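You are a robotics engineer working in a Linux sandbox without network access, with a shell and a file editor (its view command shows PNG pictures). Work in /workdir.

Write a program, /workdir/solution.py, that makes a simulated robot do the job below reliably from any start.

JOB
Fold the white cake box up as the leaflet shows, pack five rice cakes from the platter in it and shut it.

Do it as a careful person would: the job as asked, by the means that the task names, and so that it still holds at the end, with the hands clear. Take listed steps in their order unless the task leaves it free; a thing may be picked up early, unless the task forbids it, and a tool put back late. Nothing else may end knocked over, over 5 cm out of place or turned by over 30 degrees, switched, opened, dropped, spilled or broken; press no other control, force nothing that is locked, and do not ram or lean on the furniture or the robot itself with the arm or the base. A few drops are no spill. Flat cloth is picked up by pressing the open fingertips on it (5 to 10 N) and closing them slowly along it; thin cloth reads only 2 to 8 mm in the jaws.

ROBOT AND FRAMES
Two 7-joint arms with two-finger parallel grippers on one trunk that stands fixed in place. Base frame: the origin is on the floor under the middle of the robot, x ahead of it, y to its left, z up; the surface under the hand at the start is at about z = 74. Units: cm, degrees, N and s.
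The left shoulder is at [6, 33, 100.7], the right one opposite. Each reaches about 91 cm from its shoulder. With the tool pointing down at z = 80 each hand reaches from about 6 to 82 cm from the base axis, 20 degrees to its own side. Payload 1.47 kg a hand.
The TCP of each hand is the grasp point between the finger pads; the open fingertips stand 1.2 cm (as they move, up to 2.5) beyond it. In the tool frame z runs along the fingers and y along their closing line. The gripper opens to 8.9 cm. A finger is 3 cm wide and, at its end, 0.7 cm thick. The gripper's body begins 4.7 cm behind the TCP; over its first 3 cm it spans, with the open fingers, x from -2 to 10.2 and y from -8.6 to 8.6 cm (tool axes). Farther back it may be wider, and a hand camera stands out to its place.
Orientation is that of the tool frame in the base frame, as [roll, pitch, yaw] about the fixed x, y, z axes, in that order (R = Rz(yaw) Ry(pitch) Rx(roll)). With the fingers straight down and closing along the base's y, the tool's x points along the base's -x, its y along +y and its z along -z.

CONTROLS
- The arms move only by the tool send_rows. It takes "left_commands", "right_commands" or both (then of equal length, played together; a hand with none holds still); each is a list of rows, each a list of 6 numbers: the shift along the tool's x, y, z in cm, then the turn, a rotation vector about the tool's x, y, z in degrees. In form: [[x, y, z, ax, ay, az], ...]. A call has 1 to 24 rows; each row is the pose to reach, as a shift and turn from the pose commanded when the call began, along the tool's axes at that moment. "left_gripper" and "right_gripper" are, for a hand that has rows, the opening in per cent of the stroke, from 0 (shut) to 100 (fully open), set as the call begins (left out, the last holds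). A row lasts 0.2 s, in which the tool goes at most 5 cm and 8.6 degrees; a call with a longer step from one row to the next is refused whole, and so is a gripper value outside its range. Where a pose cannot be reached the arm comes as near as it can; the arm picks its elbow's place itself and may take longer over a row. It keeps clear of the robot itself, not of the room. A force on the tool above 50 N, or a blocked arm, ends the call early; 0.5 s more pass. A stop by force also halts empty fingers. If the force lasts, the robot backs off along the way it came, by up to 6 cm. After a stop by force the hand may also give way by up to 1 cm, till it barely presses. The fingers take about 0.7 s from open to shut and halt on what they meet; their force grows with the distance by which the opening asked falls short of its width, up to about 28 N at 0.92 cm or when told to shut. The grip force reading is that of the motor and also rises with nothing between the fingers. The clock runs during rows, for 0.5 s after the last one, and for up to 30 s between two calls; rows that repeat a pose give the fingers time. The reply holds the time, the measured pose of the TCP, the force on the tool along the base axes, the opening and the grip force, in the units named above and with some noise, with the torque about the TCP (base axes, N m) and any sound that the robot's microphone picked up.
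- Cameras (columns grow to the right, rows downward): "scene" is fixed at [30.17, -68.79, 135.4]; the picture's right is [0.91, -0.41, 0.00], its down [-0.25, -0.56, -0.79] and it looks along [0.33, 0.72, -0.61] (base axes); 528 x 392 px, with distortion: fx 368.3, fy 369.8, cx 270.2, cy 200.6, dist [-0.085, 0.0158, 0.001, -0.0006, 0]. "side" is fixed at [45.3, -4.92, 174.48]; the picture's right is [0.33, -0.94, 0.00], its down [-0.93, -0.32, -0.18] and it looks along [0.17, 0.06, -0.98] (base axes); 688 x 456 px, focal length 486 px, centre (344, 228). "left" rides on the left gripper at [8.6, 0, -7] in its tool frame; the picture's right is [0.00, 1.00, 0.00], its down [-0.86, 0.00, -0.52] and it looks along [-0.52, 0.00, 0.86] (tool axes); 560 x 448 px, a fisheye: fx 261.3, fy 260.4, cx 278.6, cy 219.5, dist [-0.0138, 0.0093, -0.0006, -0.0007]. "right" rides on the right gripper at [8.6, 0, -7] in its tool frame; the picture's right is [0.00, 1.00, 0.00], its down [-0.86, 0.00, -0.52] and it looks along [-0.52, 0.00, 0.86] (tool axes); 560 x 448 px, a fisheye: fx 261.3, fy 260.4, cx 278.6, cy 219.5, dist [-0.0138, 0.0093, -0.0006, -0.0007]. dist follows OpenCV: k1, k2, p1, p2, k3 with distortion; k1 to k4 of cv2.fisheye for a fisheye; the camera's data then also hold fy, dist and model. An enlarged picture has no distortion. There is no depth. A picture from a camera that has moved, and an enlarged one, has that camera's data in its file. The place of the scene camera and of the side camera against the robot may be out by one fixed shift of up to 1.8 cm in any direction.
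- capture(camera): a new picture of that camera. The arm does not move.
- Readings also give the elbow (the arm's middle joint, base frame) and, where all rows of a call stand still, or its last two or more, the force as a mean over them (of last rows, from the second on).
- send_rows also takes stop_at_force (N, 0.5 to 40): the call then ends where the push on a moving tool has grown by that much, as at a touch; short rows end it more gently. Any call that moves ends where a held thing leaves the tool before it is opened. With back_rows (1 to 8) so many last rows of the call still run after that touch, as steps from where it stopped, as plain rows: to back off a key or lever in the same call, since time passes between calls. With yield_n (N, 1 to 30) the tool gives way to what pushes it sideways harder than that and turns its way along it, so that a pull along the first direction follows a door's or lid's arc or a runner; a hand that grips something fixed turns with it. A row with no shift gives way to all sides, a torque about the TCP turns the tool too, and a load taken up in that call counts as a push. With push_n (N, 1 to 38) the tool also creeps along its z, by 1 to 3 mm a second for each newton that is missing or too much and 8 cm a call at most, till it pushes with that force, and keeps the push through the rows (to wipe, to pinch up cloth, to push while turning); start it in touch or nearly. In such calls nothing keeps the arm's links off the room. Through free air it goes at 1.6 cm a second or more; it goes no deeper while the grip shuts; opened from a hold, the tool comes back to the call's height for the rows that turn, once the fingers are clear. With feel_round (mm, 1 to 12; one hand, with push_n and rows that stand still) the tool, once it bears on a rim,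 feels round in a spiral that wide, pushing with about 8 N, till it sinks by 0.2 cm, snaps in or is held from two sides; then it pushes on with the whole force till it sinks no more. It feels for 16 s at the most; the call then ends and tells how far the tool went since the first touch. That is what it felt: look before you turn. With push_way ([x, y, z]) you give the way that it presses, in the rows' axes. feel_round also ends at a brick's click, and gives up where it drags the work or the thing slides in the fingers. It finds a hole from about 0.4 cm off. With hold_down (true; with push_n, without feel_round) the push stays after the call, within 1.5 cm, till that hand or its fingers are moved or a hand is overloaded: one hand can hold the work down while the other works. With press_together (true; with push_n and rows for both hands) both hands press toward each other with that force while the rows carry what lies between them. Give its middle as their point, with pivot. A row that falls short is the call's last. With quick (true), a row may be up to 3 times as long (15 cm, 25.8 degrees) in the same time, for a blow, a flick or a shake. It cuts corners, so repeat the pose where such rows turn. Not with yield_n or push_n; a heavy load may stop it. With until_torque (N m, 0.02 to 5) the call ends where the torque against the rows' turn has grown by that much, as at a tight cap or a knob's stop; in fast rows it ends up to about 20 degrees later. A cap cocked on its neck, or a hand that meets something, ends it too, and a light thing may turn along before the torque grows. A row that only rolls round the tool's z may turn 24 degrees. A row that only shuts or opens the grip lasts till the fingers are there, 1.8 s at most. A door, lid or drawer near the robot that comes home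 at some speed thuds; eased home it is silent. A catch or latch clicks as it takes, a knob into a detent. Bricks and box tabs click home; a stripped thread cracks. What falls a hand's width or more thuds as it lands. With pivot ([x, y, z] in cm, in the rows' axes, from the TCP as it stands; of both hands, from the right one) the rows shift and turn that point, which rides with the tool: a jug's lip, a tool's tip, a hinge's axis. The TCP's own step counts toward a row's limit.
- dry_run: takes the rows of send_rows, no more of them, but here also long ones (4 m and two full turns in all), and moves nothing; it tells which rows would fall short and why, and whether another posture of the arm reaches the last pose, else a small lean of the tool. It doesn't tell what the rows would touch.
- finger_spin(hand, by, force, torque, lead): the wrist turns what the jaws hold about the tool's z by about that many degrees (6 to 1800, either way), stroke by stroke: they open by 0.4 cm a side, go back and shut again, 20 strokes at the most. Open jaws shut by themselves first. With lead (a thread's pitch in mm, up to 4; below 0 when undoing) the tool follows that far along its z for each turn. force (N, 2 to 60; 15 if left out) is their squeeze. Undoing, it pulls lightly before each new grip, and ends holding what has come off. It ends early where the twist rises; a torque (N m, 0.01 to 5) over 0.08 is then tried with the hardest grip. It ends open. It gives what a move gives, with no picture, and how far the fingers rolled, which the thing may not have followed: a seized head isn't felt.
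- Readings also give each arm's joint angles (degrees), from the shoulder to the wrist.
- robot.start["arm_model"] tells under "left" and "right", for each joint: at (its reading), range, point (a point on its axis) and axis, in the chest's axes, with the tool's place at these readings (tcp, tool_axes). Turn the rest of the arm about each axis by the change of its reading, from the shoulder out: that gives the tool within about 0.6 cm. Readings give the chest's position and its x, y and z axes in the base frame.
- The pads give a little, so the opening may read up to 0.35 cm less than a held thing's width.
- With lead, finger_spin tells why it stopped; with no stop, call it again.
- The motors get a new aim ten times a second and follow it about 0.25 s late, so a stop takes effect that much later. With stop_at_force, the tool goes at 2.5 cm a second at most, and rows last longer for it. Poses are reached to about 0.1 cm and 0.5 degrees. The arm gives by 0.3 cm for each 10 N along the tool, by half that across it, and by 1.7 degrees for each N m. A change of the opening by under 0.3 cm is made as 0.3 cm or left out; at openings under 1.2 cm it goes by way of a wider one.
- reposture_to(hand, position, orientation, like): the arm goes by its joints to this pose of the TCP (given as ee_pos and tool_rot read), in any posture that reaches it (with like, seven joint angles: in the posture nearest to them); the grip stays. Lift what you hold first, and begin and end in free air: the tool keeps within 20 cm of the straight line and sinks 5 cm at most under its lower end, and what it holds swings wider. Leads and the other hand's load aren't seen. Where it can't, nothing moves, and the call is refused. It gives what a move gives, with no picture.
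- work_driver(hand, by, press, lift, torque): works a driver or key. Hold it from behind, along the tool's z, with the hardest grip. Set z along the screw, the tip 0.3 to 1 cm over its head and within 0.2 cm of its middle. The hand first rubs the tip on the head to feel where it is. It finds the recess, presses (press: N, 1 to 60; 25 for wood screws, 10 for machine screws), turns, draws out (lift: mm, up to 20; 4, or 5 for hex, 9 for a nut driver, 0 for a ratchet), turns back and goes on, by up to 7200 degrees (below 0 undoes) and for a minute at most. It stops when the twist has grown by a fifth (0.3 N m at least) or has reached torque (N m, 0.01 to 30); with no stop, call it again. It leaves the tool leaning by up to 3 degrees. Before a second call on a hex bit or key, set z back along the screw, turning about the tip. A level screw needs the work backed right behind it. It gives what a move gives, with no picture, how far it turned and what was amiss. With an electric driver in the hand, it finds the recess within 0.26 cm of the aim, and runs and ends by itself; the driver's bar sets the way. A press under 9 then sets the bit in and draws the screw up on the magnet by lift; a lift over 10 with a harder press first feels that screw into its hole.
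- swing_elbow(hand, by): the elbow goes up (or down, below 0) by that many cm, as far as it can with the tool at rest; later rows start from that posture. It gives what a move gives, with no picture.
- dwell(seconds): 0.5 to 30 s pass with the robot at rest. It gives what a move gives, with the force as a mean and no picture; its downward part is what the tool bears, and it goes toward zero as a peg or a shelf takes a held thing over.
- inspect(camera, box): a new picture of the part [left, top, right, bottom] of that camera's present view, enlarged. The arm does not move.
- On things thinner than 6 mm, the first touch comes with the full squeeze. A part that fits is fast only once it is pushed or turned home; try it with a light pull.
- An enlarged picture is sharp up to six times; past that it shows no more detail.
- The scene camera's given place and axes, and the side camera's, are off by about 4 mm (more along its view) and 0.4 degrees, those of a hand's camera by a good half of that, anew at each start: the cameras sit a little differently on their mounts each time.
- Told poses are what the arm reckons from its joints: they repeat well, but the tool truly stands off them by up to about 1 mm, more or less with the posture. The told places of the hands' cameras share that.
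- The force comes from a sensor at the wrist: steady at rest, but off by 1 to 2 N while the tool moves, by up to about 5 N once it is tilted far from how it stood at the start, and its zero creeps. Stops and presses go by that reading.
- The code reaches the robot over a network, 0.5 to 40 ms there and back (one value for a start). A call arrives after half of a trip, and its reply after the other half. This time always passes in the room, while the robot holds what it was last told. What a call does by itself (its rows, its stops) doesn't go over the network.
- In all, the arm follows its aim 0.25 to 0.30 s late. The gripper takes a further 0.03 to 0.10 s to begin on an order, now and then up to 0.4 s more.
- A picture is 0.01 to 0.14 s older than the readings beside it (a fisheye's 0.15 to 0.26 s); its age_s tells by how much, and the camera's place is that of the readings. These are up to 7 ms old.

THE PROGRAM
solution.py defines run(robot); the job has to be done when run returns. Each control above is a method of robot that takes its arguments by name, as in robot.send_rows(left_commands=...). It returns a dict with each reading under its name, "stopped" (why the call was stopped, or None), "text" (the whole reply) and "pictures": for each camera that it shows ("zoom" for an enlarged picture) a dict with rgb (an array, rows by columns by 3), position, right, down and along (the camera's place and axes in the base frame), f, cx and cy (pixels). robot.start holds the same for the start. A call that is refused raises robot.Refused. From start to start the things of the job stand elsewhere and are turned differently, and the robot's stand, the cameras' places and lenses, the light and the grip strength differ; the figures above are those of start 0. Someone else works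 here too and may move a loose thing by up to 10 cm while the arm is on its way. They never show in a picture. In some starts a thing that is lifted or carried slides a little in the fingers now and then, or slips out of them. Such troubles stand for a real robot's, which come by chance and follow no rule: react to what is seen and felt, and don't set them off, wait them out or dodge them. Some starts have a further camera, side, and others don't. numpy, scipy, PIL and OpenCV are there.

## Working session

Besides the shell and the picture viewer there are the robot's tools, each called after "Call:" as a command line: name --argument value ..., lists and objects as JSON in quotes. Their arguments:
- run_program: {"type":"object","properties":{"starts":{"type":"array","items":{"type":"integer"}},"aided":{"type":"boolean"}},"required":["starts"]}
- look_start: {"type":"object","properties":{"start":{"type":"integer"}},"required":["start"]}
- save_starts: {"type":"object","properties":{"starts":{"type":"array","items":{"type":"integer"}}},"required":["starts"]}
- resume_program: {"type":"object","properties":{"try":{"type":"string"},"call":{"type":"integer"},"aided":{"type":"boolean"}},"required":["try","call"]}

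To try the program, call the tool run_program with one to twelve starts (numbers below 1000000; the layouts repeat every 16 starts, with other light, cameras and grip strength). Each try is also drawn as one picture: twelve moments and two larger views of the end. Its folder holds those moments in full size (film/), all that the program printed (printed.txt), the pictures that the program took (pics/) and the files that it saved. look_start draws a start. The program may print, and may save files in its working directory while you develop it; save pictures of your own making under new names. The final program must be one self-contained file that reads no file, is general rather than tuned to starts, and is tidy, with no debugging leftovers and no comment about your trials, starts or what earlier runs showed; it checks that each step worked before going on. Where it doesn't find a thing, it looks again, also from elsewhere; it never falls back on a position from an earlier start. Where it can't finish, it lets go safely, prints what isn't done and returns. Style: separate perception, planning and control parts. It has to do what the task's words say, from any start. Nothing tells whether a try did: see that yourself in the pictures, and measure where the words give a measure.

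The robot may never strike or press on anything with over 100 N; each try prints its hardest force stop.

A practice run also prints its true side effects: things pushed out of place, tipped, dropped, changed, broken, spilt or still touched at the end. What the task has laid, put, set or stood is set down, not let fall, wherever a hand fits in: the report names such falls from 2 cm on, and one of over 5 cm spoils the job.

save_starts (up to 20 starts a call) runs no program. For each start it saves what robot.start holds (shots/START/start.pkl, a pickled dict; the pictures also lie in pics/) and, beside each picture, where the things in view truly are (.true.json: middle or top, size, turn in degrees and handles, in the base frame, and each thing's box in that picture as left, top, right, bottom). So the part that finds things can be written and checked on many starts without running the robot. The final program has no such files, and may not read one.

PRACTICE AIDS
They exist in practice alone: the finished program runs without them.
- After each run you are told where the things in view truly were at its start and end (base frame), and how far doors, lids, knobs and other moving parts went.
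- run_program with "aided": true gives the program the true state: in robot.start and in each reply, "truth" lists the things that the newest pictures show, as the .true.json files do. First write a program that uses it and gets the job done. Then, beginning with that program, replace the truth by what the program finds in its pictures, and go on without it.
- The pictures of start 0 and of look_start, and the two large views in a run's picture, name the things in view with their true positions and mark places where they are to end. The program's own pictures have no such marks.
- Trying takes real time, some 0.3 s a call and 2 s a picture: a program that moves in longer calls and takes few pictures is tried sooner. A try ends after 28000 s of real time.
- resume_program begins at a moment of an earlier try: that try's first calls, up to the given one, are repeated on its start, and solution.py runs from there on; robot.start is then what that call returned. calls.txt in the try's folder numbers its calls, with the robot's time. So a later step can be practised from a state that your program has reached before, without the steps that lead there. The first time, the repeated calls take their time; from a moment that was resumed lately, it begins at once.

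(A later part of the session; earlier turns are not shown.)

```bash
cd /workdir && cat src/20_perception.py
```

```text
# ======================================================================================
# Perception
#
# The card is told from the table by its tint, which shadows and sun leave nearly alone.
# ======================================================================================

NOMINAL_TABLE = 74.0
WOOD_COLOUR = vec(1.18, 1.0, 0.78)   # of the table, in a light in which the card is white
WOOD_TINT = 0.19          # by how much it is warmer than the card
CELL = 0.5                # of the maps of the table
MAP_X, MAP_Y = np.arange(0, 110, CELL), np.arange(-75, 60, CELL)


def map_points(height):
    x, y = np.meshgrid(MAP_X, MAP_Y, indexing="ij")
    return np.dstack([x, y, np.full(x.shape, height)])


def map_index(points):
    return (points[..., :2] - (MAP_X[0], MAP_Y[0])) / CELL


def fill(mask, polygon, value=1):
    cv2.fillPoly(mask, [np.round(np.clip(polygon, -2000, 2000) * 16).astype(np.int32)], value, shift=4)


def grow(mask, radius):
    size = 2 * int(round(radius)) + 1
    return cv2.dilate(mask.astype(np.uint8), cv2.getStructuringElement(cv2.MORPH_ELLIPSE, (size, size))) > 0


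class Calibration(NamedTuple):
    """What the flat blank tells about a hand's camera."""
    mount: np.ndarray = np.zeros(6)     # how it truly sits: shift and turn in its own axes
    white: np.ndarray = None            # the colour in which it shows the card


class View:
    """The white-balanced picture of a hand's fisheye camera, with what the robot hides masked out."""

    def __init__(self, hand, picture, robot_spheres, calibration):
        self.hand, (self.mount, self.white) = hand, calibration
        self.centre = np.array(picture["position"], float)
        self.axes = np.array([picture[key] for key in ("right", "down", "along")], float)
        self.focal, self.middle = vec(picture["f"], picture["fy"]), vec(picture["cx"], picture["cy"])
        self.distortion = np.array(picture["dist"], float)
        self.raw = cv2.GaussianBlur(picture["rgb"].astype(np.float32), (0, 0), 0.6)
        self.clear = self.clear_part(robot_spheres)
        if self.white is None:
            self.white = self.table_colour() / WOOD_COLOUR
        red, green, blue = cv2.split(self.raw)
        red = np.where(red > 245, np.maximum(red, green * (green / (blue + 1)) ** 0.85), red)   # clipped in the sun
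        self.rgb = np.dstack([red, green, blue]) / self.white.astype(np.float32)
        red, green, blue = cv2.split(self.rgb)
        self.tint = (red - blue) / (red + blue + 10)
        self.purple = ((blue + red) / 2 - green) / (blue + green + 10) > 0.09
        self.purple &= (blue > 1.2 * green + 3) & (self.clear > 0)
        self.leaf = self.purple | ((green > 1.08 * red + 2) & (green > 1.08 * blue + 2))   # with its cakes
        self.black = self.rgb.max(-1) < 28

    def colours_at(self, points):
        """The raw colours, relative to their green, of those points that are in sight and well exposed."""
        pixels = self.project(points)
        colours = np.column_stack([self.sample(channel, pixels) for channel in cv2.split(self.raw)])
        colours = colours[(self.sample(self.clear, pixels) > 0.99) & (abs(colours.max(1) - 142) < 103)] + 5
        return colours / colours[:, 1:2]

    def table_colour(self):
        """The colour of the warmest large thing at the table's height."""
        colours = self.colours_at(map_points(NOMINAL_TABLE)[(MAP_X > 35) & (MAP_X < 75)].reshape(-1, 3))
        if len(colours) < 100:
            return WOOD_COLOUR
        warmth = colours[:, 0] / colours[:, 2]
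        return np.median(colours[warmth > 0.86 * np.percentile(warmth, 85)], 0)

    def clear_part(self, spheres):
        rows, columns = np.indices(self.raw.shape[:2])
        inside = np.hypot(columns - self.middle[0], rows - self.middle[1]) < 1.06 * self.focal[0]
        inside &= rows < self.middle[1] + 0.58 * self.focal[1]
        hidden = (~inside).astype(np.uint8)
        for *centre, radius in spheres:
            sight = np.array(centre) - self.centre
            if norm(sight) > radius + 2.5 and unit(sight) @ self.axes[2] > -0.2:
                u = unit(np.cross(sight, (0.1, 0.2, 1)))
                turns = np.arange(0, 360, 30)[:, None]
                ring = cos(turns) * u + sin(turns) * np.cross(unit(sight), u)
                fill(hidden, self.project(centre + ring * (radius * 1.12 + 0.15)))
        return (1 - hidden).astype(np.float32)

    def project(self, points, mount=None):
        mount = self.mount if mount is None else mount
        seen = ((points - self.centre) @ self.axes.T - mount[:3]) @ rotation(mount[3:])
        across = norm(seen[..., :2]) + 1e-9
        angle = np.arctan2(across, seen[..., 2])
        bent = 1 + np.polyval([*self.distortion[::-1], 0], np.minimum(angle, 1.4) ** 2)
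        return self.middle + self.focal * seen[..., :2] * (angle * bent / across)[..., None]

    def sample(self, image, pixels):
        at = np.atleast_2d(pixels[..., 0]).astype(np.float32), np.atleast_2d(pixels[..., 1]).astype(np.float32)
        return cv2.remap(image.astype(np.float32), *at, cv2.INTER_LINEAR).reshape(pixels.shape[:-1])

    def from_above(self, image, height):
        """An image of this view laid on the map, and which cells of the map it shows."""
        points = map_points(height)
        pixels = self.project(points)
        steep = (self.centre[2] - height) > 0.4 * norm(points - self.centre)
        return self.sample(image, pixels), (self.sample(self.clear, pixels) > 0.99) & steep

    def shadow_map(self, box):
        """The cells of the map that the box covers or hides from this camera."""
        mask = np.zeros((len(MAP_X), len(MAP_Y)), np.uint8)
        for name in PANELS:
            rays = box.to_base(box.corners(name)) - self.centre
            cast = self.centre + rays * ((box.table - self.centre[2]) / np.minimum(rays[:, 2:], -2))
            fill(mask, map_index(cast)[:, ::-1])
        return mask > 0


TABLE, CUT, OUTSIDE, WHITE = range(4)   # what a ray can meet: cut edges are dark, outer faces vary
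STEPS = np.arange(-36, 36.1, 0.5)       # pixels across an edge


def panel_planes(name):
    """The planes (normal, offset) that bound a flat panel, and the kind of surface of each."""
    outline = PANELS[name].outline
    creases = [panel for key, panel in PANELS.items() if panel.parent and name in (key, panel.parent)]
    planes, kinds = [(*Z, CARD), (*-Z, 0)], [WHITE, OUTSIDE]
    for a, b in zip(outline, np.roll(outline, -1, 0)):
        normal = unit(vec(b[1] - a[1], a[0] - b[0]))
        normal *= np.sign(normal @ (a - outline.mean(0)))
        planes.append((*normal, 0, normal @ a))
        creased = any(abs(((a + b) / 2 - crease.hinge[:2]) @ crease.out[:2]) < 0.01 and len(crease.outline)
                      and norm(crease.hinge[:2] - (a + b) / 2) < 3 for crease in creases)
        kinds.append(OUTSIDE if creased else CUT)
    return np.array(planes), np.array(kinds)


def panel_samples(name):
    """Points along the edges of both faces of a flat panel, and the edges' directions."""
    outline, points, tangents = PANELS[name].outline, [], []
    for a, b in zip(outline, np.roll(outline, -1, 0)):
        along = np.linspace(a, b, int(norm(b - a) / 0.5) + 1)[1:-1]
        points += [(*point, z) for point in along for z in (0, CARD)]
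        tangents += [(*unit(b - a), 0)] * 2 * len(along)
    return np.array(points), np.array(tangents)


PLANES = {name: panel_planes(name) for name in PANELS}
SAMPLES = {name: panel_samples(name) for name in PANELS}


def cast_rays(box, eye, targets):
    """The kind, the normal and the distance of what an eye sees towards some points (box frame)."""
    rays = unit(targets - eye)
    kinds, normals = np.full(len(rays), TABLE), np.tile(Z, (len(rays), 1))
    depths = (eye[2] + 0.2) / np.maximum(-rays[:, 2], 0.01)
    for name, (planes, surfaces) in PLANES.items():
        p, R = box.frames[name]
        facing = planes[:, :3] @ R.T
        slopes = rays @ facing.T + 1e-12
        crossings = (planes[:, 3] - facing @ (eye - p)) / slopes
        entries = np.where(slopes < 0, crossings, -np.inf)
        entry, plane = entries.max(1), entries.argmax(1)
        hit = (entry > 0) & (entry < np.minimum(np.where(slopes > 0, crossings, np.inf).min(1), depths))
        kinds[hit], normals[hit], depths[hit] = surfaces[plane[hit]], facing[plane[hit]], entry[hit]
    kinds[(kinds == OUTSIDE) & (normals[:, 2] > 0.7)] = WHITE
    return kinds, normals, depths


class Edges:
    """The edges of some panels that a view should show, and the picture's steps near each of them."""

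    def __init__(self, view, box, names=PANELS):
        self.view, eye = view, box.to_box(view.centre)
        self.panel = np.concatenate([[list(PANELS).index(name)] * len(SAMPLES[name][0]) for name in names])
        self.flat, tangents = (np.vstack([SAMPLES[name][k] for name in names]) for k in (0, 1))
        points = self.points(box)
        distance = norm(points - eye)
        across = unit(np.cross(self.points(box, tangents) - points, points - eye) + 1e-9)
        across *= distance[:, None] / view.focal[0]
        (kind, normal, depth), (kind2, normal2, depth2) = (cast_rays(box, eye, points + s * across) for s in (1.2, -1.2))
        keep = (kind != kind2) | (np.sum(normal * normal2, 1) < 0.7) | (abs(depth - depth2) > 1.5)
        keep &= np.minimum(depth, depth2) > distance - 0.5
        keep &= view.sample(view.clear, view.project(box.to_base(points))) > 0.99
        polarity = np.where((np.minimum(kind, kind2) <= CUT) & (np.maximum(kind, kind2) == WHITE), np.sign(kind - kind2), 0)
        self.panel, self.flat, points, across, polarity = (a[keep] for a in (self.panel, self.flat, points, across, polarity))
        self.scale = view.focal[0] / distance[keep]
        self.pixels = view.project(box.to_base(points))
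        self.normals = unit(view.project(box.to_base(points + across)) - self.pixels)
        self.weights = np.where(polarity, 1.0, 0.5)
        self.strengths = self.find_steps(polarity) if keep.any() else np.zeros((0, len(STEPS)))

    def find_steps(self, polarity):
        """Across each edge, how clear a step there is at each distance."""
        view, profile = self.view, self.pixels[:, None] + STEPS[:, None] * self.normals[:, None]
        tint, blue = view.sample(view.tint, profile), np.log(view.sample(view.rgb[..., 2], profile) + 10)
        rise, warming = (ndimage.gaussian_filter1d(values, 1.2, axis=1, order=1) for values in (blue, tint))
        ahead, behind = (np.roll(ndimage.uniform_filter1d(tint, 5, axis=1), shift, 1) for shift in (-6, 6))
        white = np.clip(2.5 - 3.3 * np.where(polarity[:, None] > 0, ahead, behind) / WOOD_TINT, 0, 1)
        signed = np.maximum(polarity[:, None] * rise, -2 * polarity[:, None] * warming)
        steepness = np.where(polarity[:, None], signed, np.hypot(rise, 2 * warming))
        peaks = steepness >= ndimage.maximum_filter1d(steepness, 5, axis=1)
        peaks &= ndimage.minimum_filter1d(view.sample(view.clear, profile), 11, axis=1) > 0.99
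        return peaks * np.clip((steepness - 0.012) / 0.04, 0, 1) * np.where(polarity[:, None], white, 1)

    def points(self, box, offsets=0):
        p, R = (np.array([box.frames[name][k] for name in PANELS])[self.panel] for k in (0, 1))
        return p + np.einsum("nij,nj->ni", R, self.flat + offsets)

    def shifts(self, box, mount=None):
        """By how many pixels the edges move across themselves for another state of the box."""
        return np.sum((self.view.project(box.to_base(self.points(box)), mount) - self.pixels) * self.normals, 1)

    def closeness(self, shifts, reach):
        return np.maximum(1 - ((STEPS - shifts[:, None]) / (1 + reach * self.scale[:, None])) ** 2, 0)

    def match(self, reach):
        """For each edge, the shift to the likeliest step within a reach (cm), and its worth."""
        worth = self.strengths * self.closeness(np.zeros(len(self.scale)), reach)
        return STEPS[worth.argmax(1)], worth.max(1) * self.weights

    def support(self, shifts, reach):
        """How well the picture bears out the edges, for each row of shifts."""
        spread = np.zeros_like(self.strengths)
        for k in range(-16, 17):
            closeness = 1 - (k / 2 / (1 + reach * self.scale[:, None])) ** 2
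            spread = np.maximum(spread, np.roll(self.strengths, k, 1) * closeness)
        index = np.clip(np.round(2 * (shifts - STEPS[0])).astype(int), 0, len(STEPS) - 1)
        return spread[np.arange(len(spread)), index] @ self.weights


def best_change(found, box, change, trials, costs):
    """Of some small changes to the box, the one that the pictures bear out best."""
    score = -costs
    for edges in found:
        slopes = np.array([edges.shifts(change(step)) - edges.shifts(box) for step in np.eye(trials.shape[1])])
        score += edges.support(edges.shifts(box) + trials @ slopes, 0.25)
    return change(trials[np.argmax(score)])


def align_box(views, box, names, loose):
    """Search over grids, first for the box's place and then for the angles of its loose creases."""
    found = [Edges(view, box, names) for view in views]
    points = np.vstack([box.to_base(edges.points(box)) for edges in found] + [box.origin])
    lever = np.cross(Z, box.origin - points.mean(0)) * np.radians(1) + Z
    grid = np.array(list(itertools.product(*[np.arange(-1.5, 1.6, 0.25)] * 2, np.arange(-5, 5.1))))
    moves = grid * (1, 1, 0) + grid[:, 2:] * lever
    box = best_change(found, box, lambda move: box.at(box.place + move), moves, 0.5 * norm(grid * (1, 1, 0.3)))
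    turns = np.arange(-12, 12.1)[:, None]
    for name in loose:
        box = best_change(found, box, lambda turn: box.folded({name: box.angles[name] + turn[0]}), turns, 0.5 * norm(turns))
    return box


class Fit(NamedTuple):
    box: Box
    share: float          # of the expected edge points that the pictures bear out
    firmness: float       # how many of them hold the box in its least fixed direction

    @property
    def good(self):
        return self.share > 0.45 and self.firmness > 6


def fit_box(views, box, unsure=()):
    """Refine the box's place and, a little, the angles of the panels that stand."""
    names = [name for name in PANELS if not set(lineage(name)) & set(unsure)]
    loose = [name for name in names if box.angles[name] > 5 and "front" not in lineage(name)]
    box = align_box(views, box, names, loose)
    guess = np.concatenate([box.place, [box.angles[name] for name in loose]])
    stiffness = np.concatenate([[0.1] * 3, [0.08] * len(loose)])

    def unpack(values):
        return box.at(values[:3]).folded(dict(zip(loose, values[3:])))

    values = guess
    for reach in (0.4, 0.25):
        found = [Edges(view, unpack(values), names) for view in views]
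        matches = [edges.match(reach) for edges in found]

        def residuals(values):
            trial = unpack(values)
            return np.concatenate([(edges.shifts(trial) - shifts) / edges.scale * np.sqrt(worth)
                                   for edges, (shifts, worth) in zip(found, matches)] + [(values - guess) * stiffness])

        values = least_squares(residuals, values, loss="soft_l1", f_scale=reach / 3, max_nfev=6).x
    box = unpack(values)
    found = [Edges(view, box, names) for view in views]
    worth = np.concatenate([edges.match(0.15)[1] for edges in found])
    slopes = np.vstack([np.column_stack([edges.shifts(box.at(box.place + move)) / edges.scale
                                         for move in np.diag((1, 1, 5))]) for edges in found])
    firmness = np.linalg.eigvalsh(slopes.T * worth @ slopes)[0]
    return Fit(box, worth.sum() / (1 + sum(edges.weights.sum() for edges in found)), firmness)


def likeliest_fold(views, box, states):
    """The state of some creases, at or near one of the given ones, that the pictures show best, and by what lead."""
    creases = list(states[0])
    names = [name for name in PANELS if set(lineage(name)) & set(creases)]
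    turns = np.array(list(itertools.product(np.arange(-6, 6.1, 1.5), repeat=len(creases))))
    results = []
    for state in states:
        def change(turn):
            return box.folded({crease: state[crease] + angle for crease, angle in zip(creases, turn)})

        anchor = box.folded(state)
        near = best_change([Edges(view, anchor, names) for view in views], anchor, change, turns, 0.2 * norm(turns))
        found = [Edges(view, near, names) for view in views]
        results.append((near, sum(np.sum(edges.match(0.2)[1] - 0.4 * edges.weights) for edges in found)))
    best, score = max(results, key=lambda result: result[1])
    return best, score - max(other for near, other in results
                             if any(abs(near.angles[crease] - best.angles[crease]) > 15 for crease in creases))


def card_colour(views, box):
    """The colour in which some views of one camera show the flat blank."""
    points = box.to_base(np.array(list(itertools.product(range(-8, 9), range(-17, 28), [CARD]))))
    return np.median(np.vstack([view.colours_at(points) for view in views] + [[view.white] * 20 for view in views]), 0)


def calibrate(views, box):
    """From views of the flat blank, find the table's height and each camera's calibration."""
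    def unpack(values):
        return Box(values[:3], values[3]), dict(zip(HANDS, values[4:].reshape(2, 6)))

    values = np.concatenate([box.place, [box.table], np.zeros(12)])
    for reach in (0.8, 0.5, 0.3):
        found = [Edges(view, box) for view in views]
        matches = [edges.match(reach) for edges in found]

        def residuals(values):
            trial, mounts = unpack(values)
            return np.concatenate([(edges.shifts(trial, mounts[edges.view.hand]) - shifts) / edges.scale * np.sqrt(worth)
                                   for edges, (shifts, worth) in zip(found, matches)]
                                  + [values[4:] * 0.2] * 8 + [[(values[3] - NOMINAL_TABLE) * 0.3]] * 8)

        values = least_squares(residuals, values, loss="soft_l1", f_scale=reach / 4).x
        box, mounts = unpack(values)
        for view in views:
            view.mount = mounts[view.hand]
    return box, {hand: Calibration(mounts[hand], card_colour([view for view in views if view.hand == hand], box))
                 for hand in HANDS}


def search_box(views, box, yaws, radius):
    """The box's rough place: the best match of its silhouette within a radius and some yaws."""
    evidence = []
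    for view in views:
        tint, shown = view.from_above(view.tint, box.table)
        coloured = view.from_above(view.leaf | view.black, box.table)[0]
        evidence.append(np.clip(1 - 2 * np.maximum(tint / WOOD_TINT, coloured), -1, 1) * shown)
    if not any(box.angles.values()):
        views, evidence = views[:1], [sum(evidence)]
    i, j = np.round(map_index(box.origin)).astype(int)
    half = int(40 / CELL)
    anchor = map_points(0)[i, j, :2]
    near = norm(map_points(0)[..., :2] - anchor) <= radius
    best_score, best = -np.inf, box
    for yaw in yaws:
        score = 0
        for view, card in zip(views, evidence):
            shape = np.pad(view.shadow_map(box.at([*anchor, yaw])), half)[i:i + 2 * half + 1, j:j + 2 * half + 1]
            rim = shape & grow(~shape, 4)
            template = 0.15 * shape + rim - 1.0 * (grow(shape, 4) & ~shape)
            score = score + signal.fftconvolve(card, template[::-1, ::-1], "same")
        a, b = np.unravel_index(np.argmax(np.where(near, score, -np.inf)), near.shape)
        if score[a, b] > best_score:
            best_score, best = score[a, b], box.at([MAP_X[a], MAP_Y[b], yaw])
    return best


def settle_box(views, box, unsure):
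    """Fit the box again and again, until it stays where it is."""
    for _ in range(3):
        fit = fit_box(views, box, unsure)
        if fit.box.distance_to(box) < 0.7:
            break
        box = box.at(fit.box.place)
    return fit


def track_box(views, box, unsure=()):
    """Look for the box where it was, then near there, and as a last resort everywhere."""
    def search(turn, radius):
        return settle_box(views, search_box(views, box, box.place[2] + np.arange(-turn, turn, 4), radius), unsure)

    here = settle_box(views, box, unsure)
    seen = here.good or (here.share > 0.36 and here.firmness > 2 and here.box.distance_to(box) < 0.7)
    if not seen or here.share < 0.6:
        near = search(48, 14)
        if near.good and (not seen or near.share > here.share + 0.04):
            return near.box
    if seen:
        return here.box
    far = search(180, 50)
    elsewhere = norm(far.box.origin - box.origin) > 3     # turned on the spot, the tray only looks alike
    if far.good and far.share > 0.63 and elsewhere:
        return far.box
    raise Setback("the box isn't seen")


def disc(radius, size):
    offsets = CELL * np.arange(-int(size / CELL), int(size / CELL) + 1)
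    return np.clip((radius - np.hypot(*np.meshgrid(offsets, offsets))) / CELL + 0.5, 0, 1)


def platter_match(views, box):
    """For each cell of the map, how well the platter's leaf fits there."""
    evidence = 0
    for view in views:
        leaf, shown = view.from_above(view.leaf, box.table + PLATTER_HEIGHT)
        evidence = evidence + (2 * leaf - 1) * (shown & ~grow(view.shadow_map(box), 2))
    return signal.fftconvolve(np.clip(evidence, -1, 1), disc(PLATTER_RADIUS - 1, PLATTER_RADIUS), "same")


class Site:
    """A map of the table: where it is free, and how high things stand on it."""

    def __init__(self, views, box):
        self.table = box.table
        match = platter_match(views, box)
        if match.max() < 300:
            raise Setback("the platter isn't seen")
        self.platter = map_points(box.table).reshape(-1, 3)[np.argmax(match)]
        wood = self.under_platter()
        for view in views:
            tint, shown = view.from_above(view.tint, box.table)
            wood = wood | (shown & (tint > 0.55 * WOOD_TINT)) | view.shadow_map(box)
        labels = ndimage.label(ndimage.binary_opening(wood, iterations=2))[0]
        wood = ndimage.binary_fill_holes(labels == 1 + np.argmax(np.bincount(labels.ravel())[1:]))
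        middle = wood.any(0) & (abs(MAP_Y) < 45)
        slope, edge = stats.siegelslopes(MAP_X[wood.argmax(0)][middle], MAP_Y[middle])
        self.support = map_points(0) @ (1, -slope, 0) - edge     # how far behind the table's front edge
        self.blocked = ~ndimage.binary_closing(wood, iterations=3) & (self.support > 6)
        self.draw()

    def under_platter(self):
        return norm(map_points(self.table) - self.platter) < PLATTER_RADIUS

    def draw(self):
        distance, platter = ndimage.distance_transform_edt, self.under_platter()
        self.height = np.where(platter, PLATTER_HEIGHT + CAKE_HEIGHT, np.minimum(1.5 * CELL * distance(self.blocked), 35))
        self.room = CELL * (distance(~(self.blocked | platter)) - distance(self.blocked | platter))

    def track_platter(self, views, box):
        """Follow the platter if the views show it elsewhere; gives how far it has moved."""
        match, points = platter_match(views, box), map_points(self.table)
        match[norm(points - self.platter) > 15] = -np.inf
        if match.max() < 150 or match.max() < self.read(np.maximum(match, -1e4), self.platter[None])[0] + 100:
            return 0.0
        before, self.platter = self.platter, points.reshape(-1, 3)[np.argmax(match)]
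        self.draw()
        return norm(self.platter - before)

    @staticmethod
    def read(layer, points):
        return ndimage.map_coordinates(layer, np.moveaxis(map_index(points), -1, 0), order=1, mode="nearest")

    def headroom(self, postures, ignored=0.0):
        """For each pose, how far the arm stays above the things taller than `ignored`."""
        spheres = postures.spheres
        height = self.read(self.height, spheres)
        height[height < ignored + 0.05] = 0
        gaps = spheres[..., 2] - spheres[..., 3] - self.table - height
        return np.where((height > 0) | (spheres[..., 3] > 1), gaps, np.inf).min(1)


def find_cakes(view, box, site):
    """The cakes in a view, each as the middle of its underside."""
    middle = 0.55 * CAKE_HEIGHT
    level = box.table + PLATTER_HEIGHT + middle
    purple = ndimage.binary_fill_holes(ndimage.binary_closing(view.purple, iterations=2))
    share, shown = view.from_above(purple, level)
    template, points, cakes = disc(CAKE_WIDTH / 2, CAKE_WIDTH), map_points(level), []
    cover = signal.fftconvolve(share * shown, template / template.sum(), "same")
    while cover.max() > 0.45:
        point = points.reshape(-1, 3)[np.argmax(cover)]
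        for _ in range(3):
            near = norm(points - point) < CAKE_WIDTH / 2 + 0.5
            point = np.average(points[near], 0, share[near] + 1e-6)
        cover[norm(points - points.reshape(-1, 3)[np.argmax(cover)]) < 0.8 * CAKE_WIDTH] = 0
        on_platter = norm((point - site.platter)[:2]) < PLATTER_RADIUS
        base = box.table + (PLATTER_HEIGHT if on_platter else CARD if box.holds(point) else 0)
        ray = point - view.centre
        cake = view.centre + ray * (base + middle - view.centre[2]) / ray[2] - Z * middle
        if on_platter or (site.read(site.room, cake[None])[0] > -3 and site.read(site.support, cake[None])[0] > 0):
            cakes.append(cake)
    return cakes


def cake_in_hand(view, pose):
    """Whether a hand's own view shows a cake between its fingers."""
    top = np.array(list(itertools.product(np.arange(-1.5, 1.6, 0.25), (-0.8, -0.4, 0, 0.4, 0.8), [1.2])))
    return view.sample(view.purple, view.project(pose.p + top @ pose.R.T)).mean() > 0.35
```

```bash
cd /workdir && cat src/30_planning.py
```

```text
# ======================================================================================
# Planning
#
# First the fingers' paths for each kind of fold, in the box frame; then the choice of
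# hands, places and routes.
# ======================================================================================

HOVER = 7.0               # a hand waits this far back along its fingers
FOLDING_PLACE = vec(47, -12, 165)   # where both arms reach the walls well
CLOSING_PLACE = vec(47, -3, 165)    # and where they reach the lid well
OVERLOOK = {"left": Pose(vec(52, 22, 104), pointing_down(X)),
            "right": Pose(vec(52, -20, 104), pointing_down(X))}
LOOKOUT = {"left": Pose(vec(44, 24, 100), pointing_down(Y)),
           "right": Pose(vec(44, -42, 100), pointing_down(-Y))}


def hover(pose, distance=HOVER):
    return pose.shifted(-distance * pose.R[:, 2])


class EdgeFold:
    """Paths of a pad that lifts a flat panel by its edge and bends it over."""

    WIDE, NARROW, TILT = 6.0, 2.5, 4.5

    def __init__(self, name, width, flip):
        self.name, self.width = name, width
        self.hinge, self.out = PANELS[name].hinge * (1, 1, 0), PANELS[name].out
        self.camera = flip * np.cross(self.out, Z)
        self.opening = self.WIDE
        self.start = self.pad(width + 0.8, 0.8)

    def pad(self, distance, height, opening=WIDE, tilt=TILT, side=1):
        R = pointing_down(self.camera, tilt, self.out)
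        return pad_at(self.hinge + self.out * distance + Z * height, R, opening, side * self.out)

    def lifting(self, overtravel, top):
        arc = [(self.width * cos(a), self.width * sin(a) + 0.1) for a in np.arange(top, 2, -3)[::-1]]
        return [self.pad(d - overtravel, z) for d, z in [(self.width, 0.2), *arc]]

    def releasing(self):
        return [self.pad(self.width + 0.6, z) for z in (0.6 * self.width, 0.2)]

    def raising(self):
        path = [(0.77, 0.04), (0.71, 0.17), (0.6, 0.33), (0.46, 0.46), (0.25, 0.48), (0.1, 0.5)]
        return [self.pad(d * self.width, z * self.width) for d, z in path]

    def bending(self, angle):
        arm = self.width - 0.95
        return self.pad(arm * cos(angle) + CARD / 2 * sin(angle),
                        arm * sin(angle) + CARD / 2 * (1 - cos(angle)), self.NARROW)

    def keys(self):
        wide = [hover(self.start), self.start, *self.lifting(1.2, 44)[::7], self.raising()[-1]]
        return [(wide, self.WIDE), ([self.bending(a) for a in (110, 150)], self.NARROW)]


class RollOver(EdgeFold):
    """Paths that stand the front wall up and roll the inner wall over the ears."""

    STRADDLE = 4.7

    def __init__(self, flip):
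        super().__init__("front", WALL + WALL_TOP + INNER, flip)

    def curling(self):
        path = [(5.8, 5.8), (3.8, 6.8), (1.5, 7.3), (-1, 7.4)]
        return [self.pad(d, z, tilt=min(14, 8 + 3 * k)) for k, (d, z) in enumerate(path)]

    def letting_go(self):
        return [self.pad(d, z, tilt=14) for d, z in ((1.5, 7.4), (5, 7.6), (8, 9), (15, 9))]

    def straddling(self):
        path = [(11, 4), (7.2, 4.4), (5, 5.7), (3, 6.6), (1, 7.1), (-1, 7.1), (-3.2, 6.3)]
        return [self.pad(d, z, self.STRADDLE, 30, -1) for d, z in path]

    def rolling(self):
        """Poses and openings that keep one finger behind the wall and turn the inner wall down."""
        steps = []
        for angle, tilt in ((0, 30), (20, 22), (40, 12), (55, 5)):
            d = -WALL_TOP * sin(45 + angle / 2) - 3.4 * cos(angle) - CARD / 2 * sin(angle)
            z = WALL + CARD / 2 + WALL_TOP * cos(45 + angle / 2) - 3.4 * sin(angle) + CARD / 2 * cos(angle)
            opening = (CARD / 2 - d) / cos(tilt)
            steps.append((self.pad(d, z, opening, tilt, -1), opening))
        return steps

    def pinch(self, height, opening):
        """Jaws over the double wall, with the outer finger on its outside."""
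        return self.pad(CARD / 2, height, opening, 0)

    def on_rim(self, across, height):
        return tips_at(vec(across, FRONT_Y, RIM_Z + height), pointing_down(self.camera))

    def keys(self):
        wide = [hover(self.start), self.start, *self.curling()[1::2], self.letting_go()[-1]]
        return [(wide, self.WIDE), (self.straddling()[::2], self.STRADDLE), ([self.pinch(0.9, 3)], 3)]


class EarFold:
    """Paths of open jaws that sweep an ear in and press it over, against its side wall."""

    OPENING, PEAK = 4.2, 148

    def __init__(self, side, end, flip):
        self.side, self.end, self.R = side, end, pointing_down(flip * Y)
        self.opening = self.OPENING
        self.tip = EAR_Y + EAR[end]
        self.start = self.jaws(16.6, self.tip + 0.1)
        self.pressing = 0.45 + EAR[end] * sin(self.PEAK)

    def jaws(self, across, along, opening=OPENING):
        return pad_at(vec(self.side * across, self.end * along, 2), self.R, opening, self.side * X)

    def sweeping(self):
        path = [(13, self.tip - 0.1), (10.1, self.tip - 1.4), (10.1, 8), (8.85, 6.5)]
        return [self.jaws(*point) for point in path] + [self.pressed(self.OPENING)]

    def pressed(self, opening):
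        return self.jaws(8.85, 8.3 - 0.8 * EAR[self.end], opening)

    def keys(self):
        return [([hover(self.start), self.start, *self.sweeping(), hover(self.pressed(3))], self.OPENING)]


class FlapLift:
    """Paths of a hand that takes the lid by its flap and draws it up, taut, so that the back wall follows."""

    PULL, PEAK = 0.5, 55

    def __init__(self, flip, back, lid):
        R = pointing_down(flip * X)
        self.opening, self.rest = 5.5, vec(back, lid)
        self.start = self.carried(tips_at(vec(0, FLAP_Y + 1, 1.6), R, self.opening), back, lid)
        self.grip = tips_at(vec(0, FLAP_Y, 1.6), R).turned(PANELS["flap"].hinge, X * -10)

    @staticmethod
    def carried(pose, back, lid):
        """A pose at the flat lid's flap, carried along with the creases and kept fairly upright."""
        for crease, angle in (("flap", -0.6 * (back + lid)), ("lid", lid), ("back", back)):
            pose = pose.turned(PANELS[crease].hinge, X * angle)
        return pose

    def gripping(self):
        return self.carried(self.grip, *self.rest)

    def lifting(self):
        taut = self.grip.shifted(Y * self.PULL)
        return [self.carried(taut, *angles) for angles in np.linspace(self.rest, (self.PEAK, 0), 12)[1:]]

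    def easing(self):
        return [self.carried(self.grip, back, 0) for back in range(self.PEAK - 5, 29, -5)]

    def keys(self):
        return [([hover(self.start), self.start], self.opening), (self.lifting()[::5], 0)]


class LidPush:
    """Paths of a finger that gets behind the lid and pushes it upright."""

    LEAN = 50

    def __init__(self, flip):
        self.camera = flip * X
        self.opening = 0.0
        self.start = self.finger(FLAP_Y + 4, 3, self.LEAN, 0)

    def finger(self, y, z, lean, opening):
        return pad_at(vec(0, y, z), pointing_down(self.camera, lean, Y), opening, -Y)

    def standing_up(self):
        arc = [(10, 19.5), (20, 19), (30, 19), (40, 18.7), (50, 18.2), (60, 17.7), (70, 17), (80, 16), (88, 15)]
        return [self.finger(END_Y + r * cos(a), r * sin(a), self.LEAN, 0) for a, r in arc]

    def keys(self):
        return [([self.start, *self.standing_up()[::4]], 0)]


class LidFork(LidPush):
    """And of the open jaws that go on from there: one finger lowers the lid, the other backs the wall."""

    FORK, MOST_LEAN = 8.0, 65

    def lowering(self, slope):
        """The pose that holds the lid at that angle over the tray, with the arm's give allowed for."""
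        arm, slope = np.interp(slope, [0, 15, 45, 60, 92], [7.7, 7.5, 7.1, 7.3, 10]), slope - 2
        ahead, up = arm * cos(slope) - CARD / 2 * sin(slope), arm * sin(slope) + CARD / 2 * (1 + cos(slope))
        lean = min(self.MOST_LEAN, bearing(vec(ahead + 0.2, up + 0.8)))
        return self.finger(END_Y - ahead, WALL + up, lean, self.FORK)

    def keys(self):
        return super().keys() + [([self.lowering(a) for a in (92, 60, 0)], self.FORK)]


class FlapTuck:
    """Paths of the hand before the box: it holds the tray down and tucks the flap in."""

    SLOPE = 27            # of the lid, when the hand leaves the tray for the flap

    def __init__(self, flip):
        self.R = pointing_down(flip * X, 55, -Y)
        self.opening = 0.0
        self.start = lowest_at(vec(0, FRONT_Y + 0.35, RIM_Z + 0.4), self.R)

    def corner(self, y, z):
        """The pose that puts the fingertips' upper edge there."""
        return tips_at(vec(0, y, z) - self.R[:, 1] * np.sign(self.R[1, 1]) * FINGER_THICKNESS, self.R)

    def tucking(self, slope, droop):
        """The pose that makes the flap droop by that angle when the lid has that slope."""
        y, z = END_Y - LID * cos(slope), WALL + CARD / 2 + LID * sin(slope)
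        arm = min(2.3, (z - RIM_Z - 1.25) / max(sin(droop), 0.1))
        return self.corner(y - arm * cos(droop) - CARD / 2 * sin(droop), z - arm * sin(droop) + CARD / 2 * cos(droop))

    def above_flap(self):
        return [self.corner(FRONT_Y - 7, 13), self.tucking(self.SLOPE, 0).shifted(Z * 2)]

    def guiding(self):
        """Slopes of the lid, and the poses that lead the flap down behind the front wall."""
        return [(slope, self.tucking(slope, min(100, 70 + 2.2 * slope))) for slope in np.linspace(self.SLOPE, 9, 10)]

    def keys(self):
        return [([hover(self.start), self.start, *self.above_flap()], 0)]


class Pinch:
    """Jaws that take a standing wall, to slide the box by it."""

    def __init__(self, name, flip):
        out = PANELS[name].out
        wall = vec(0, FRONT_Y, 2.2) if name == "front" else vec(*PANELS[name].hinge[:2], 2.0)
        self.R = pointing_down(flip * np.cross(out, Z))
        self.opening = 4.0
        self.start = tips_at(wall + 0.3 * out * (name != "front"), self.R, self.opening)
        self.grip = tips_at(wall, self.R)

    def keys(self):
        return [([hover(self.start), self.start], self.opening)]


class Team(NamedTuple):
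    """One hand works while the other holds the box down."""
    hand: str
    task: object
    hold: Pose
    margin: float


class Planner:
    """Chooses hands, poses and routes that keep the arms in reach and clear."""

    def __init__(self, site):
        self.site = site

    @staticmethod
    def box_spheres(box):
        """Small spheres over those parts of the box that stand up from the table."""
        points = [vec(0, 0, -100)[None]]
        for name in PANELS:
            corners = box.corners(name)
            middle = corners.mean(0)
            for size in (1, 0.75, 0.5, 0.25) if name == "lid" else (1,):
                points.append(along_polygon(middle + size * (corners - middle), 1.2))
        points = np.vstack(points)
        points = box.to_base(points[abs(points[:, 2]) > 0.8])
        return np.column_stack([points, np.full(len(points), CARD / 2)])

    def margin(self, postures):
        """For each pose, how far it stays from the arm's limits and the things on the table."""
        return np.minimum(postures.ease, 2 * self.site.headroom(postures))

    def sweep(self, hand, task, box):
        """The least margin of a hand over a task's key poses, and the room that it takes."""
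        postures = [Postures(hand, [box.pose(pose) for pose in poses], opening) for poses, opening in task.keys()]
        margin = min(min(self.margin(each).min(), 4) - 0.002 * abs(each.roll).max() for each in postures)
        return margin, np.vstack([each.spheres for each in postures])

    def choose_hand(self, box, tasks, hands=HANDS):
        return max(itertools.product(hands, tasks), key=lambda option: self.sweep(*option, box)[0])

    def choose_pair(self, box, rear_tasks, front_tasks):
        """A hand for the lid with its task, and the other hand's task at the front wall."""
        def margin(option):
            hand, rear, front = option
            return min(self.sweep(hand, rear, box)[0], self.sweep(OTHER[hand], front, box)[0])
        return max(itertools.product(HANDS, rear_tasks, front_tasks), key=margin)

    def choose_team(self, box, tasks, spot):
        """The best team for one of some tasks, with the other hand pressing on a spot."""
        stances = [(lean, pointing_down(heading(camera), lean, heading(towards)))
                   for lean in (0, 14, 27) for towards in range(0, 360, 45 if lean else 360)
                   for camera in range(0, 360, 30)]
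        holds = [lowest_at(vec(*spot, CARD + 0.4), R) for _, R in stances]
        awkward = 0.02 * np.array([lean for lean, _ in stances])
        walls, best = self.box_spheres(box), None
        for hand in HANDS:
            down, up = (Postures(OTHER[hand], [box.pose(hover(hold, back)) for hold in holds]) for back in (0, HOVER))
            own = np.min([self.margin(down), self.margin(up), 2 * down.gap_to(walls) + 1], 0)
            for task in tasks:
                margin, room = self.sweep(hand, task, box)
                if best and margin < best.margin:
                    continue
                score = np.minimum(np.min([own, down.gap_to(room), up.gap_to(room) + 0.5], 0), margin)
                score = score - awkward - 0.002 * abs(down.roll)
                if not best or score.max() > best.margin:
                    best = Team(hand, task, holds[np.argmax(score)], score.max())
        return best

    def viewpoint(self, box, point, hands=HANDS):
        """A hand, and the pose from which its camera looks down on a point."""
        poses = [Pose(point + Z * 21 - heading(a) * 3, pointing_down(heading(a), lean, -heading(a)))
                 for lean in (0, 15, -15) for a in range(0, 360, 15)]
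        upright = np.array([-pose.R[2, 2] for pose in poses])
        scores = {}
        for hand in hands:
            postures = Postures(hand, poses, 6.5)
            margin = np.minimum(self.margin(postures), postures.gap_to(self.box_spheres(box)))
            scores[hand] = np.minimum(margin, 4) + 30 * upright - 0.003 * abs(postures.roll) - 0.02 * postures.stretch
        hand = max(scores, key=lambda hand: scores[hand].max())
        return hand, poses[np.argmax(scores[hand])]

    def footing(self, box, name, shifts=0):
        """By how much a panel is too near the table's edge for a finger to stand beside it."""
        corners = box.to_base(box.corners(name)) + shifts
        return np.maximum(2.5 - self.site.read(self.site.support, corners).min(-1), 0)

    def work_place(self, box, wanted, panel):
        """The free place nearest to the wanted one at which the box hardly overhangs and a panel has its footing."""
        box = box.at(wanted)
        shifts = np.array(list(itertools.product(np.arange(-6, 9.1, 0.5), np.arange(-16, 10.1, 0.5), [0])))
        points = box.to_base(box.edge_points(2.0)) + shifts[:, None]
        lack = np.maximum(3.5 - self.site.read(self.site.room, points).min(1), 0)
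        lack += np.maximum(-4 - self.site.read(self.site.support, points).min(1), 0)
        lack += self.footing(box, panel, shifts[:, None])
        return wanted + shifts[np.argmin(norm(shifts) + 5 * lack)]

    def slide(self, box, goal, pinches):
        """A hand, its pinch and the places through which it slides the box to a goal."""
        goal = vec(*goal[:2], box.place[2] + wrap(goal[2] - box.place[2]))
        outline, travel = box.edge_points(1.5), goal - box.place
        ways = []
        for dx, dy, share in itertools.product(range(-12, 13, 4), range(-16, 17, 4), (0.1, 0.5, 0.9)):
            via = box.place + travel * (0.5, 0.5, share) + (dx, dy, 0)
            places = np.vstack([np.linspace(box.place, via, 12), np.linspace(via, goal, 12)[1:]])
            points = np.array([box.at(place).to_base(outline) for place in places])
            room = np.minimum(self.site.read(self.site.room, points), points[..., 0] - 13).min(1)
            length = norm(np.diff(places[:, :2], axis=0)).sum() + 10 * abs(share - 0.5)
            ways.append((0.05 * length + np.sum(np.maximum(2.5 - room, 0) ** 2), places))
        best = None
        for (cost, places), hand, pinch in itertools.product(sorted(ways, key=lambda way: way[0])[:25], HANDS, pinches):
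            postures = Postures(hand, [box.at(place).pose(pinch.grip) for place in places])
            margin = min(self.margin(postures).min(), self.sweep(hand, pinch, box)[0])
            cost += 5 * max(2 - margin, 0) ** 2 + 1000 * (abs(np.diff(postures.roll)).max() > 90)
            if not best or cost < best[0]:
                best = cost, hand, pinch, places
        return best[1:]

    @staticmethod
    def crossing(hand, start, goal, roll):
        """Poses between two poses that roll the wrist, now at `roll`, the way it can go."""
        def outward(p, tilt):
            return bearing(p - SHOULDER[hand] + 22 * rotation(tilt)[:, 2])

        def split(pose):
            axis = np.cross(-Z, pose.R[:, 2])
            tilt = axis / max(norm(axis), 1e-9) * np.degrees(np.arccos(np.clip(-pose.R[2, 2], -1, 1)))
            return tilt, wrap(bearing(rotation(-tilt) @ pose.R[:, 0]) - outward(pose.p, tilt))

        (tilt0, roll0), (tilt1, roll1) = split(start), split(goal)
        roll0 += 360 * round((roll - roll0) / 360)
        count = int(max(abs(roll1 - roll0) / 7, norm(goal.p - start.p) / 3, norm(tilt1 - tilt0) / 4)) + 1
        poses = []
        for share in np.arange(1, count + 1) / count:
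            p, tilt = start.p + share * (goal.p - start.p), tilt0 + share * (tilt1 - tilt0)
            camera = heading(outward(p, tilt) + roll0 + share * (roll1 - roll0))
            poses.append(Pose(p, rotation(tilt) @ pointing_down(camera)))
        return poses

    def route(self, hand, start, goal, roll, opening, other, walls):
        """The cost and the poses of the best way up, over and down to a goal."""
        options = []
        for height in (0, 12, 16, 21, 27, 33):
            up, over = (pose.shifted(Z * max(0, self.site.table + height - pose.p[2])) for pose in (start, goal))
            poses = [start.shifted(rise) for rise in np.linspace(0, up.p - start.p, 4)[1:] if rise[2] > 0]
            poses += self.crossing(hand, up, over, roll)
            poses += [goal.shifted(rise) for rise in np.linspace(over.p - goal.p, 0, 4)[1:] if over.p[2] > goal.p[2]]
            postures = Postures(hand, poses, opening)
            gaps = np.min([postures.gap_to(other), postures.gap_to(walls), self.site.headroom(postures)], 0)
            reach = (64.5 - postures.stretch).min()
            cost = np.sum(np.maximum(2 - gaps, 0) ** 2) + 10 * max(1 - reach, 0) ** 2 + 0.03 * len(poses)
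            options.append((cost, poses))
        return min(options, key=lambda option: option[0])

    def routes(self, box, poses, rolls, openings, goals):
        """Legs (hand, poses) that bring the hands to their goals, one hand at a time."""
        direct = [list(order) for order in itertools.permutations(goals.items())]
        detours = [[(hand, LOOKOUT[hand])] + order for hand in HANDS for order in direct if order[0][0] != hand]
        walls, best = self.box_spheres(box), None
        for order in direct + detours:
            now, rolled, legs, total = dict(poses), dict(rolls), [], 0
            for hand, goal in order:
                other = Postures(OTHER[hand], [now[OTHER[hand]]], openings[OTHER[hand]]).spheres
                cost, way = self.route(hand, now[hand], goal, rolled[hand], openings[hand], other, walls)
                now[hand], rolled[hand] = goal, 0
                legs, total = legs + [(hand, way)], total + cost + 1
            if not best or total < best[0]:
                best = total, legs
        return best[1]

    @staticmethod
    def cake_grip(cake, R):
        return tips_at(cake + Z * (0.7 + FINGER_WIDTH / 4 * abs(R[2, 0])), R, CAKE_WIDTH)

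    @staticmethod
    def cake_room(pose, opening, others):
        """How far the fingers of a grip stay from the other cakes."""
        if not len(others):
            return np.inf
        tips = [pose.p + pose.R @ (x, y * (opening / 2 + FINGER_THICKNESS), 2) for x in (-1.5, 0, 1.5) for y in (-1, 1)]
        return cdist(np.array(tips)[:, :2], np.array(others)[:, :2]).min() - CAKE_WIDTH / 2

    def cake_place(self, box, packed):
        """A free place on the box's floor: one of the neat ones if possible."""
        spare = list(itertools.product(np.arange(-5, 5.1, 0.5), np.arange(-3.4, 4.4, 0.5)))

        def room(place):
            point = box.to_base(vec(*place, CARD))
            fingers = self.cake_room(self.cake_grip(point, box.axes @ pointing_down(X)), 5, packed)
            return min([fingers + 0.3] + [norm((point - cake)[:2]) - CAKE_WIDTH for cake in packed])

        return next((place for place in CAKE_PLACES if room(place) > 0.2), None) or max(spare, key=room)

    def cake_stances(self, box, hand, cake, others, headings):
        """Grips of a hand on a cake, each with its margin and its wrist's roll."""
        stances = list(itertools.product((0, 15, -15, 30, -30), headings))
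        poses = [self.cake_grip(cake, pointing_down(heading(a), lean, heading(a))) for lean, a in stances]
        down, up = (Postures(hand, [hover(pose, back) for pose in poses], 6.5) for back in (0, HOVER))
        room = [3 * self.cake_room(pose, 6.5, others) + 2 for pose in poses]
        clear = 2 * np.minimum(self.site.headroom(down, PLATTER_HEIGHT + CAKE_HEIGHT), down.gap_to(self.box_spheres(box)))
        margins = np.minimum(np.min([down.ease, up.ease, room, clear + 1], 0), 3)
        return poses, margins - 0.05 * abs(np.array(stances)[:, 0]), down.roll

    def choose_grip(self, box, cake, others):
        """The hand and the grip with which a cake is best taken."""
        best = None
        for hand in HANDS:
            poses, margins, rolls = self.cake_stances(box, hand, cake, others, range(0, 360, 15))
            scores = margins - 0.004 * abs(rolls) + 0.2 * (hand == "left")
            if not best or scores.max() > best[0]:
                best = scores.max(), hand, poses[np.argmax(scores)]
        return best[1:]

    def choose_release(self, box, hand, place, roll):
        """The hand's pose, in the box frame, that sets a cake down at a place."""
        point = box.to_base(vec(*place, CARD))
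        poses, margins, rolls = self.cake_stances(box, hand, point, [], box.place[2] + vec(0, 180))
        best = poses[np.argmax(margins - 0.004 * abs(rolls - roll))]
        return Pose(box.to_box(best.p), box.axes.T @ best.R)

    def carrying(self, hand, box, start, goal, roll):
        """Poses that carry a cake to above its place, as low as the way allows."""
        def at_height(pose, height):
            return pose.shifted(Z * (goal.p[2] - CARD + height - pose.p[2]))

        poses = []
        for pose in [start, *self.crossing(hand, start, goal, roll)]:
            near = np.all(abs(box.to_box(pose.p)[:2]) < vec(SIDE_X, END_Y) + 9)
            poses.append(at_height(pose, 1.1 + (RIM_Z if near else PLATTER_HEIGHT + CAKE_HEIGHT)))
        return poses
```

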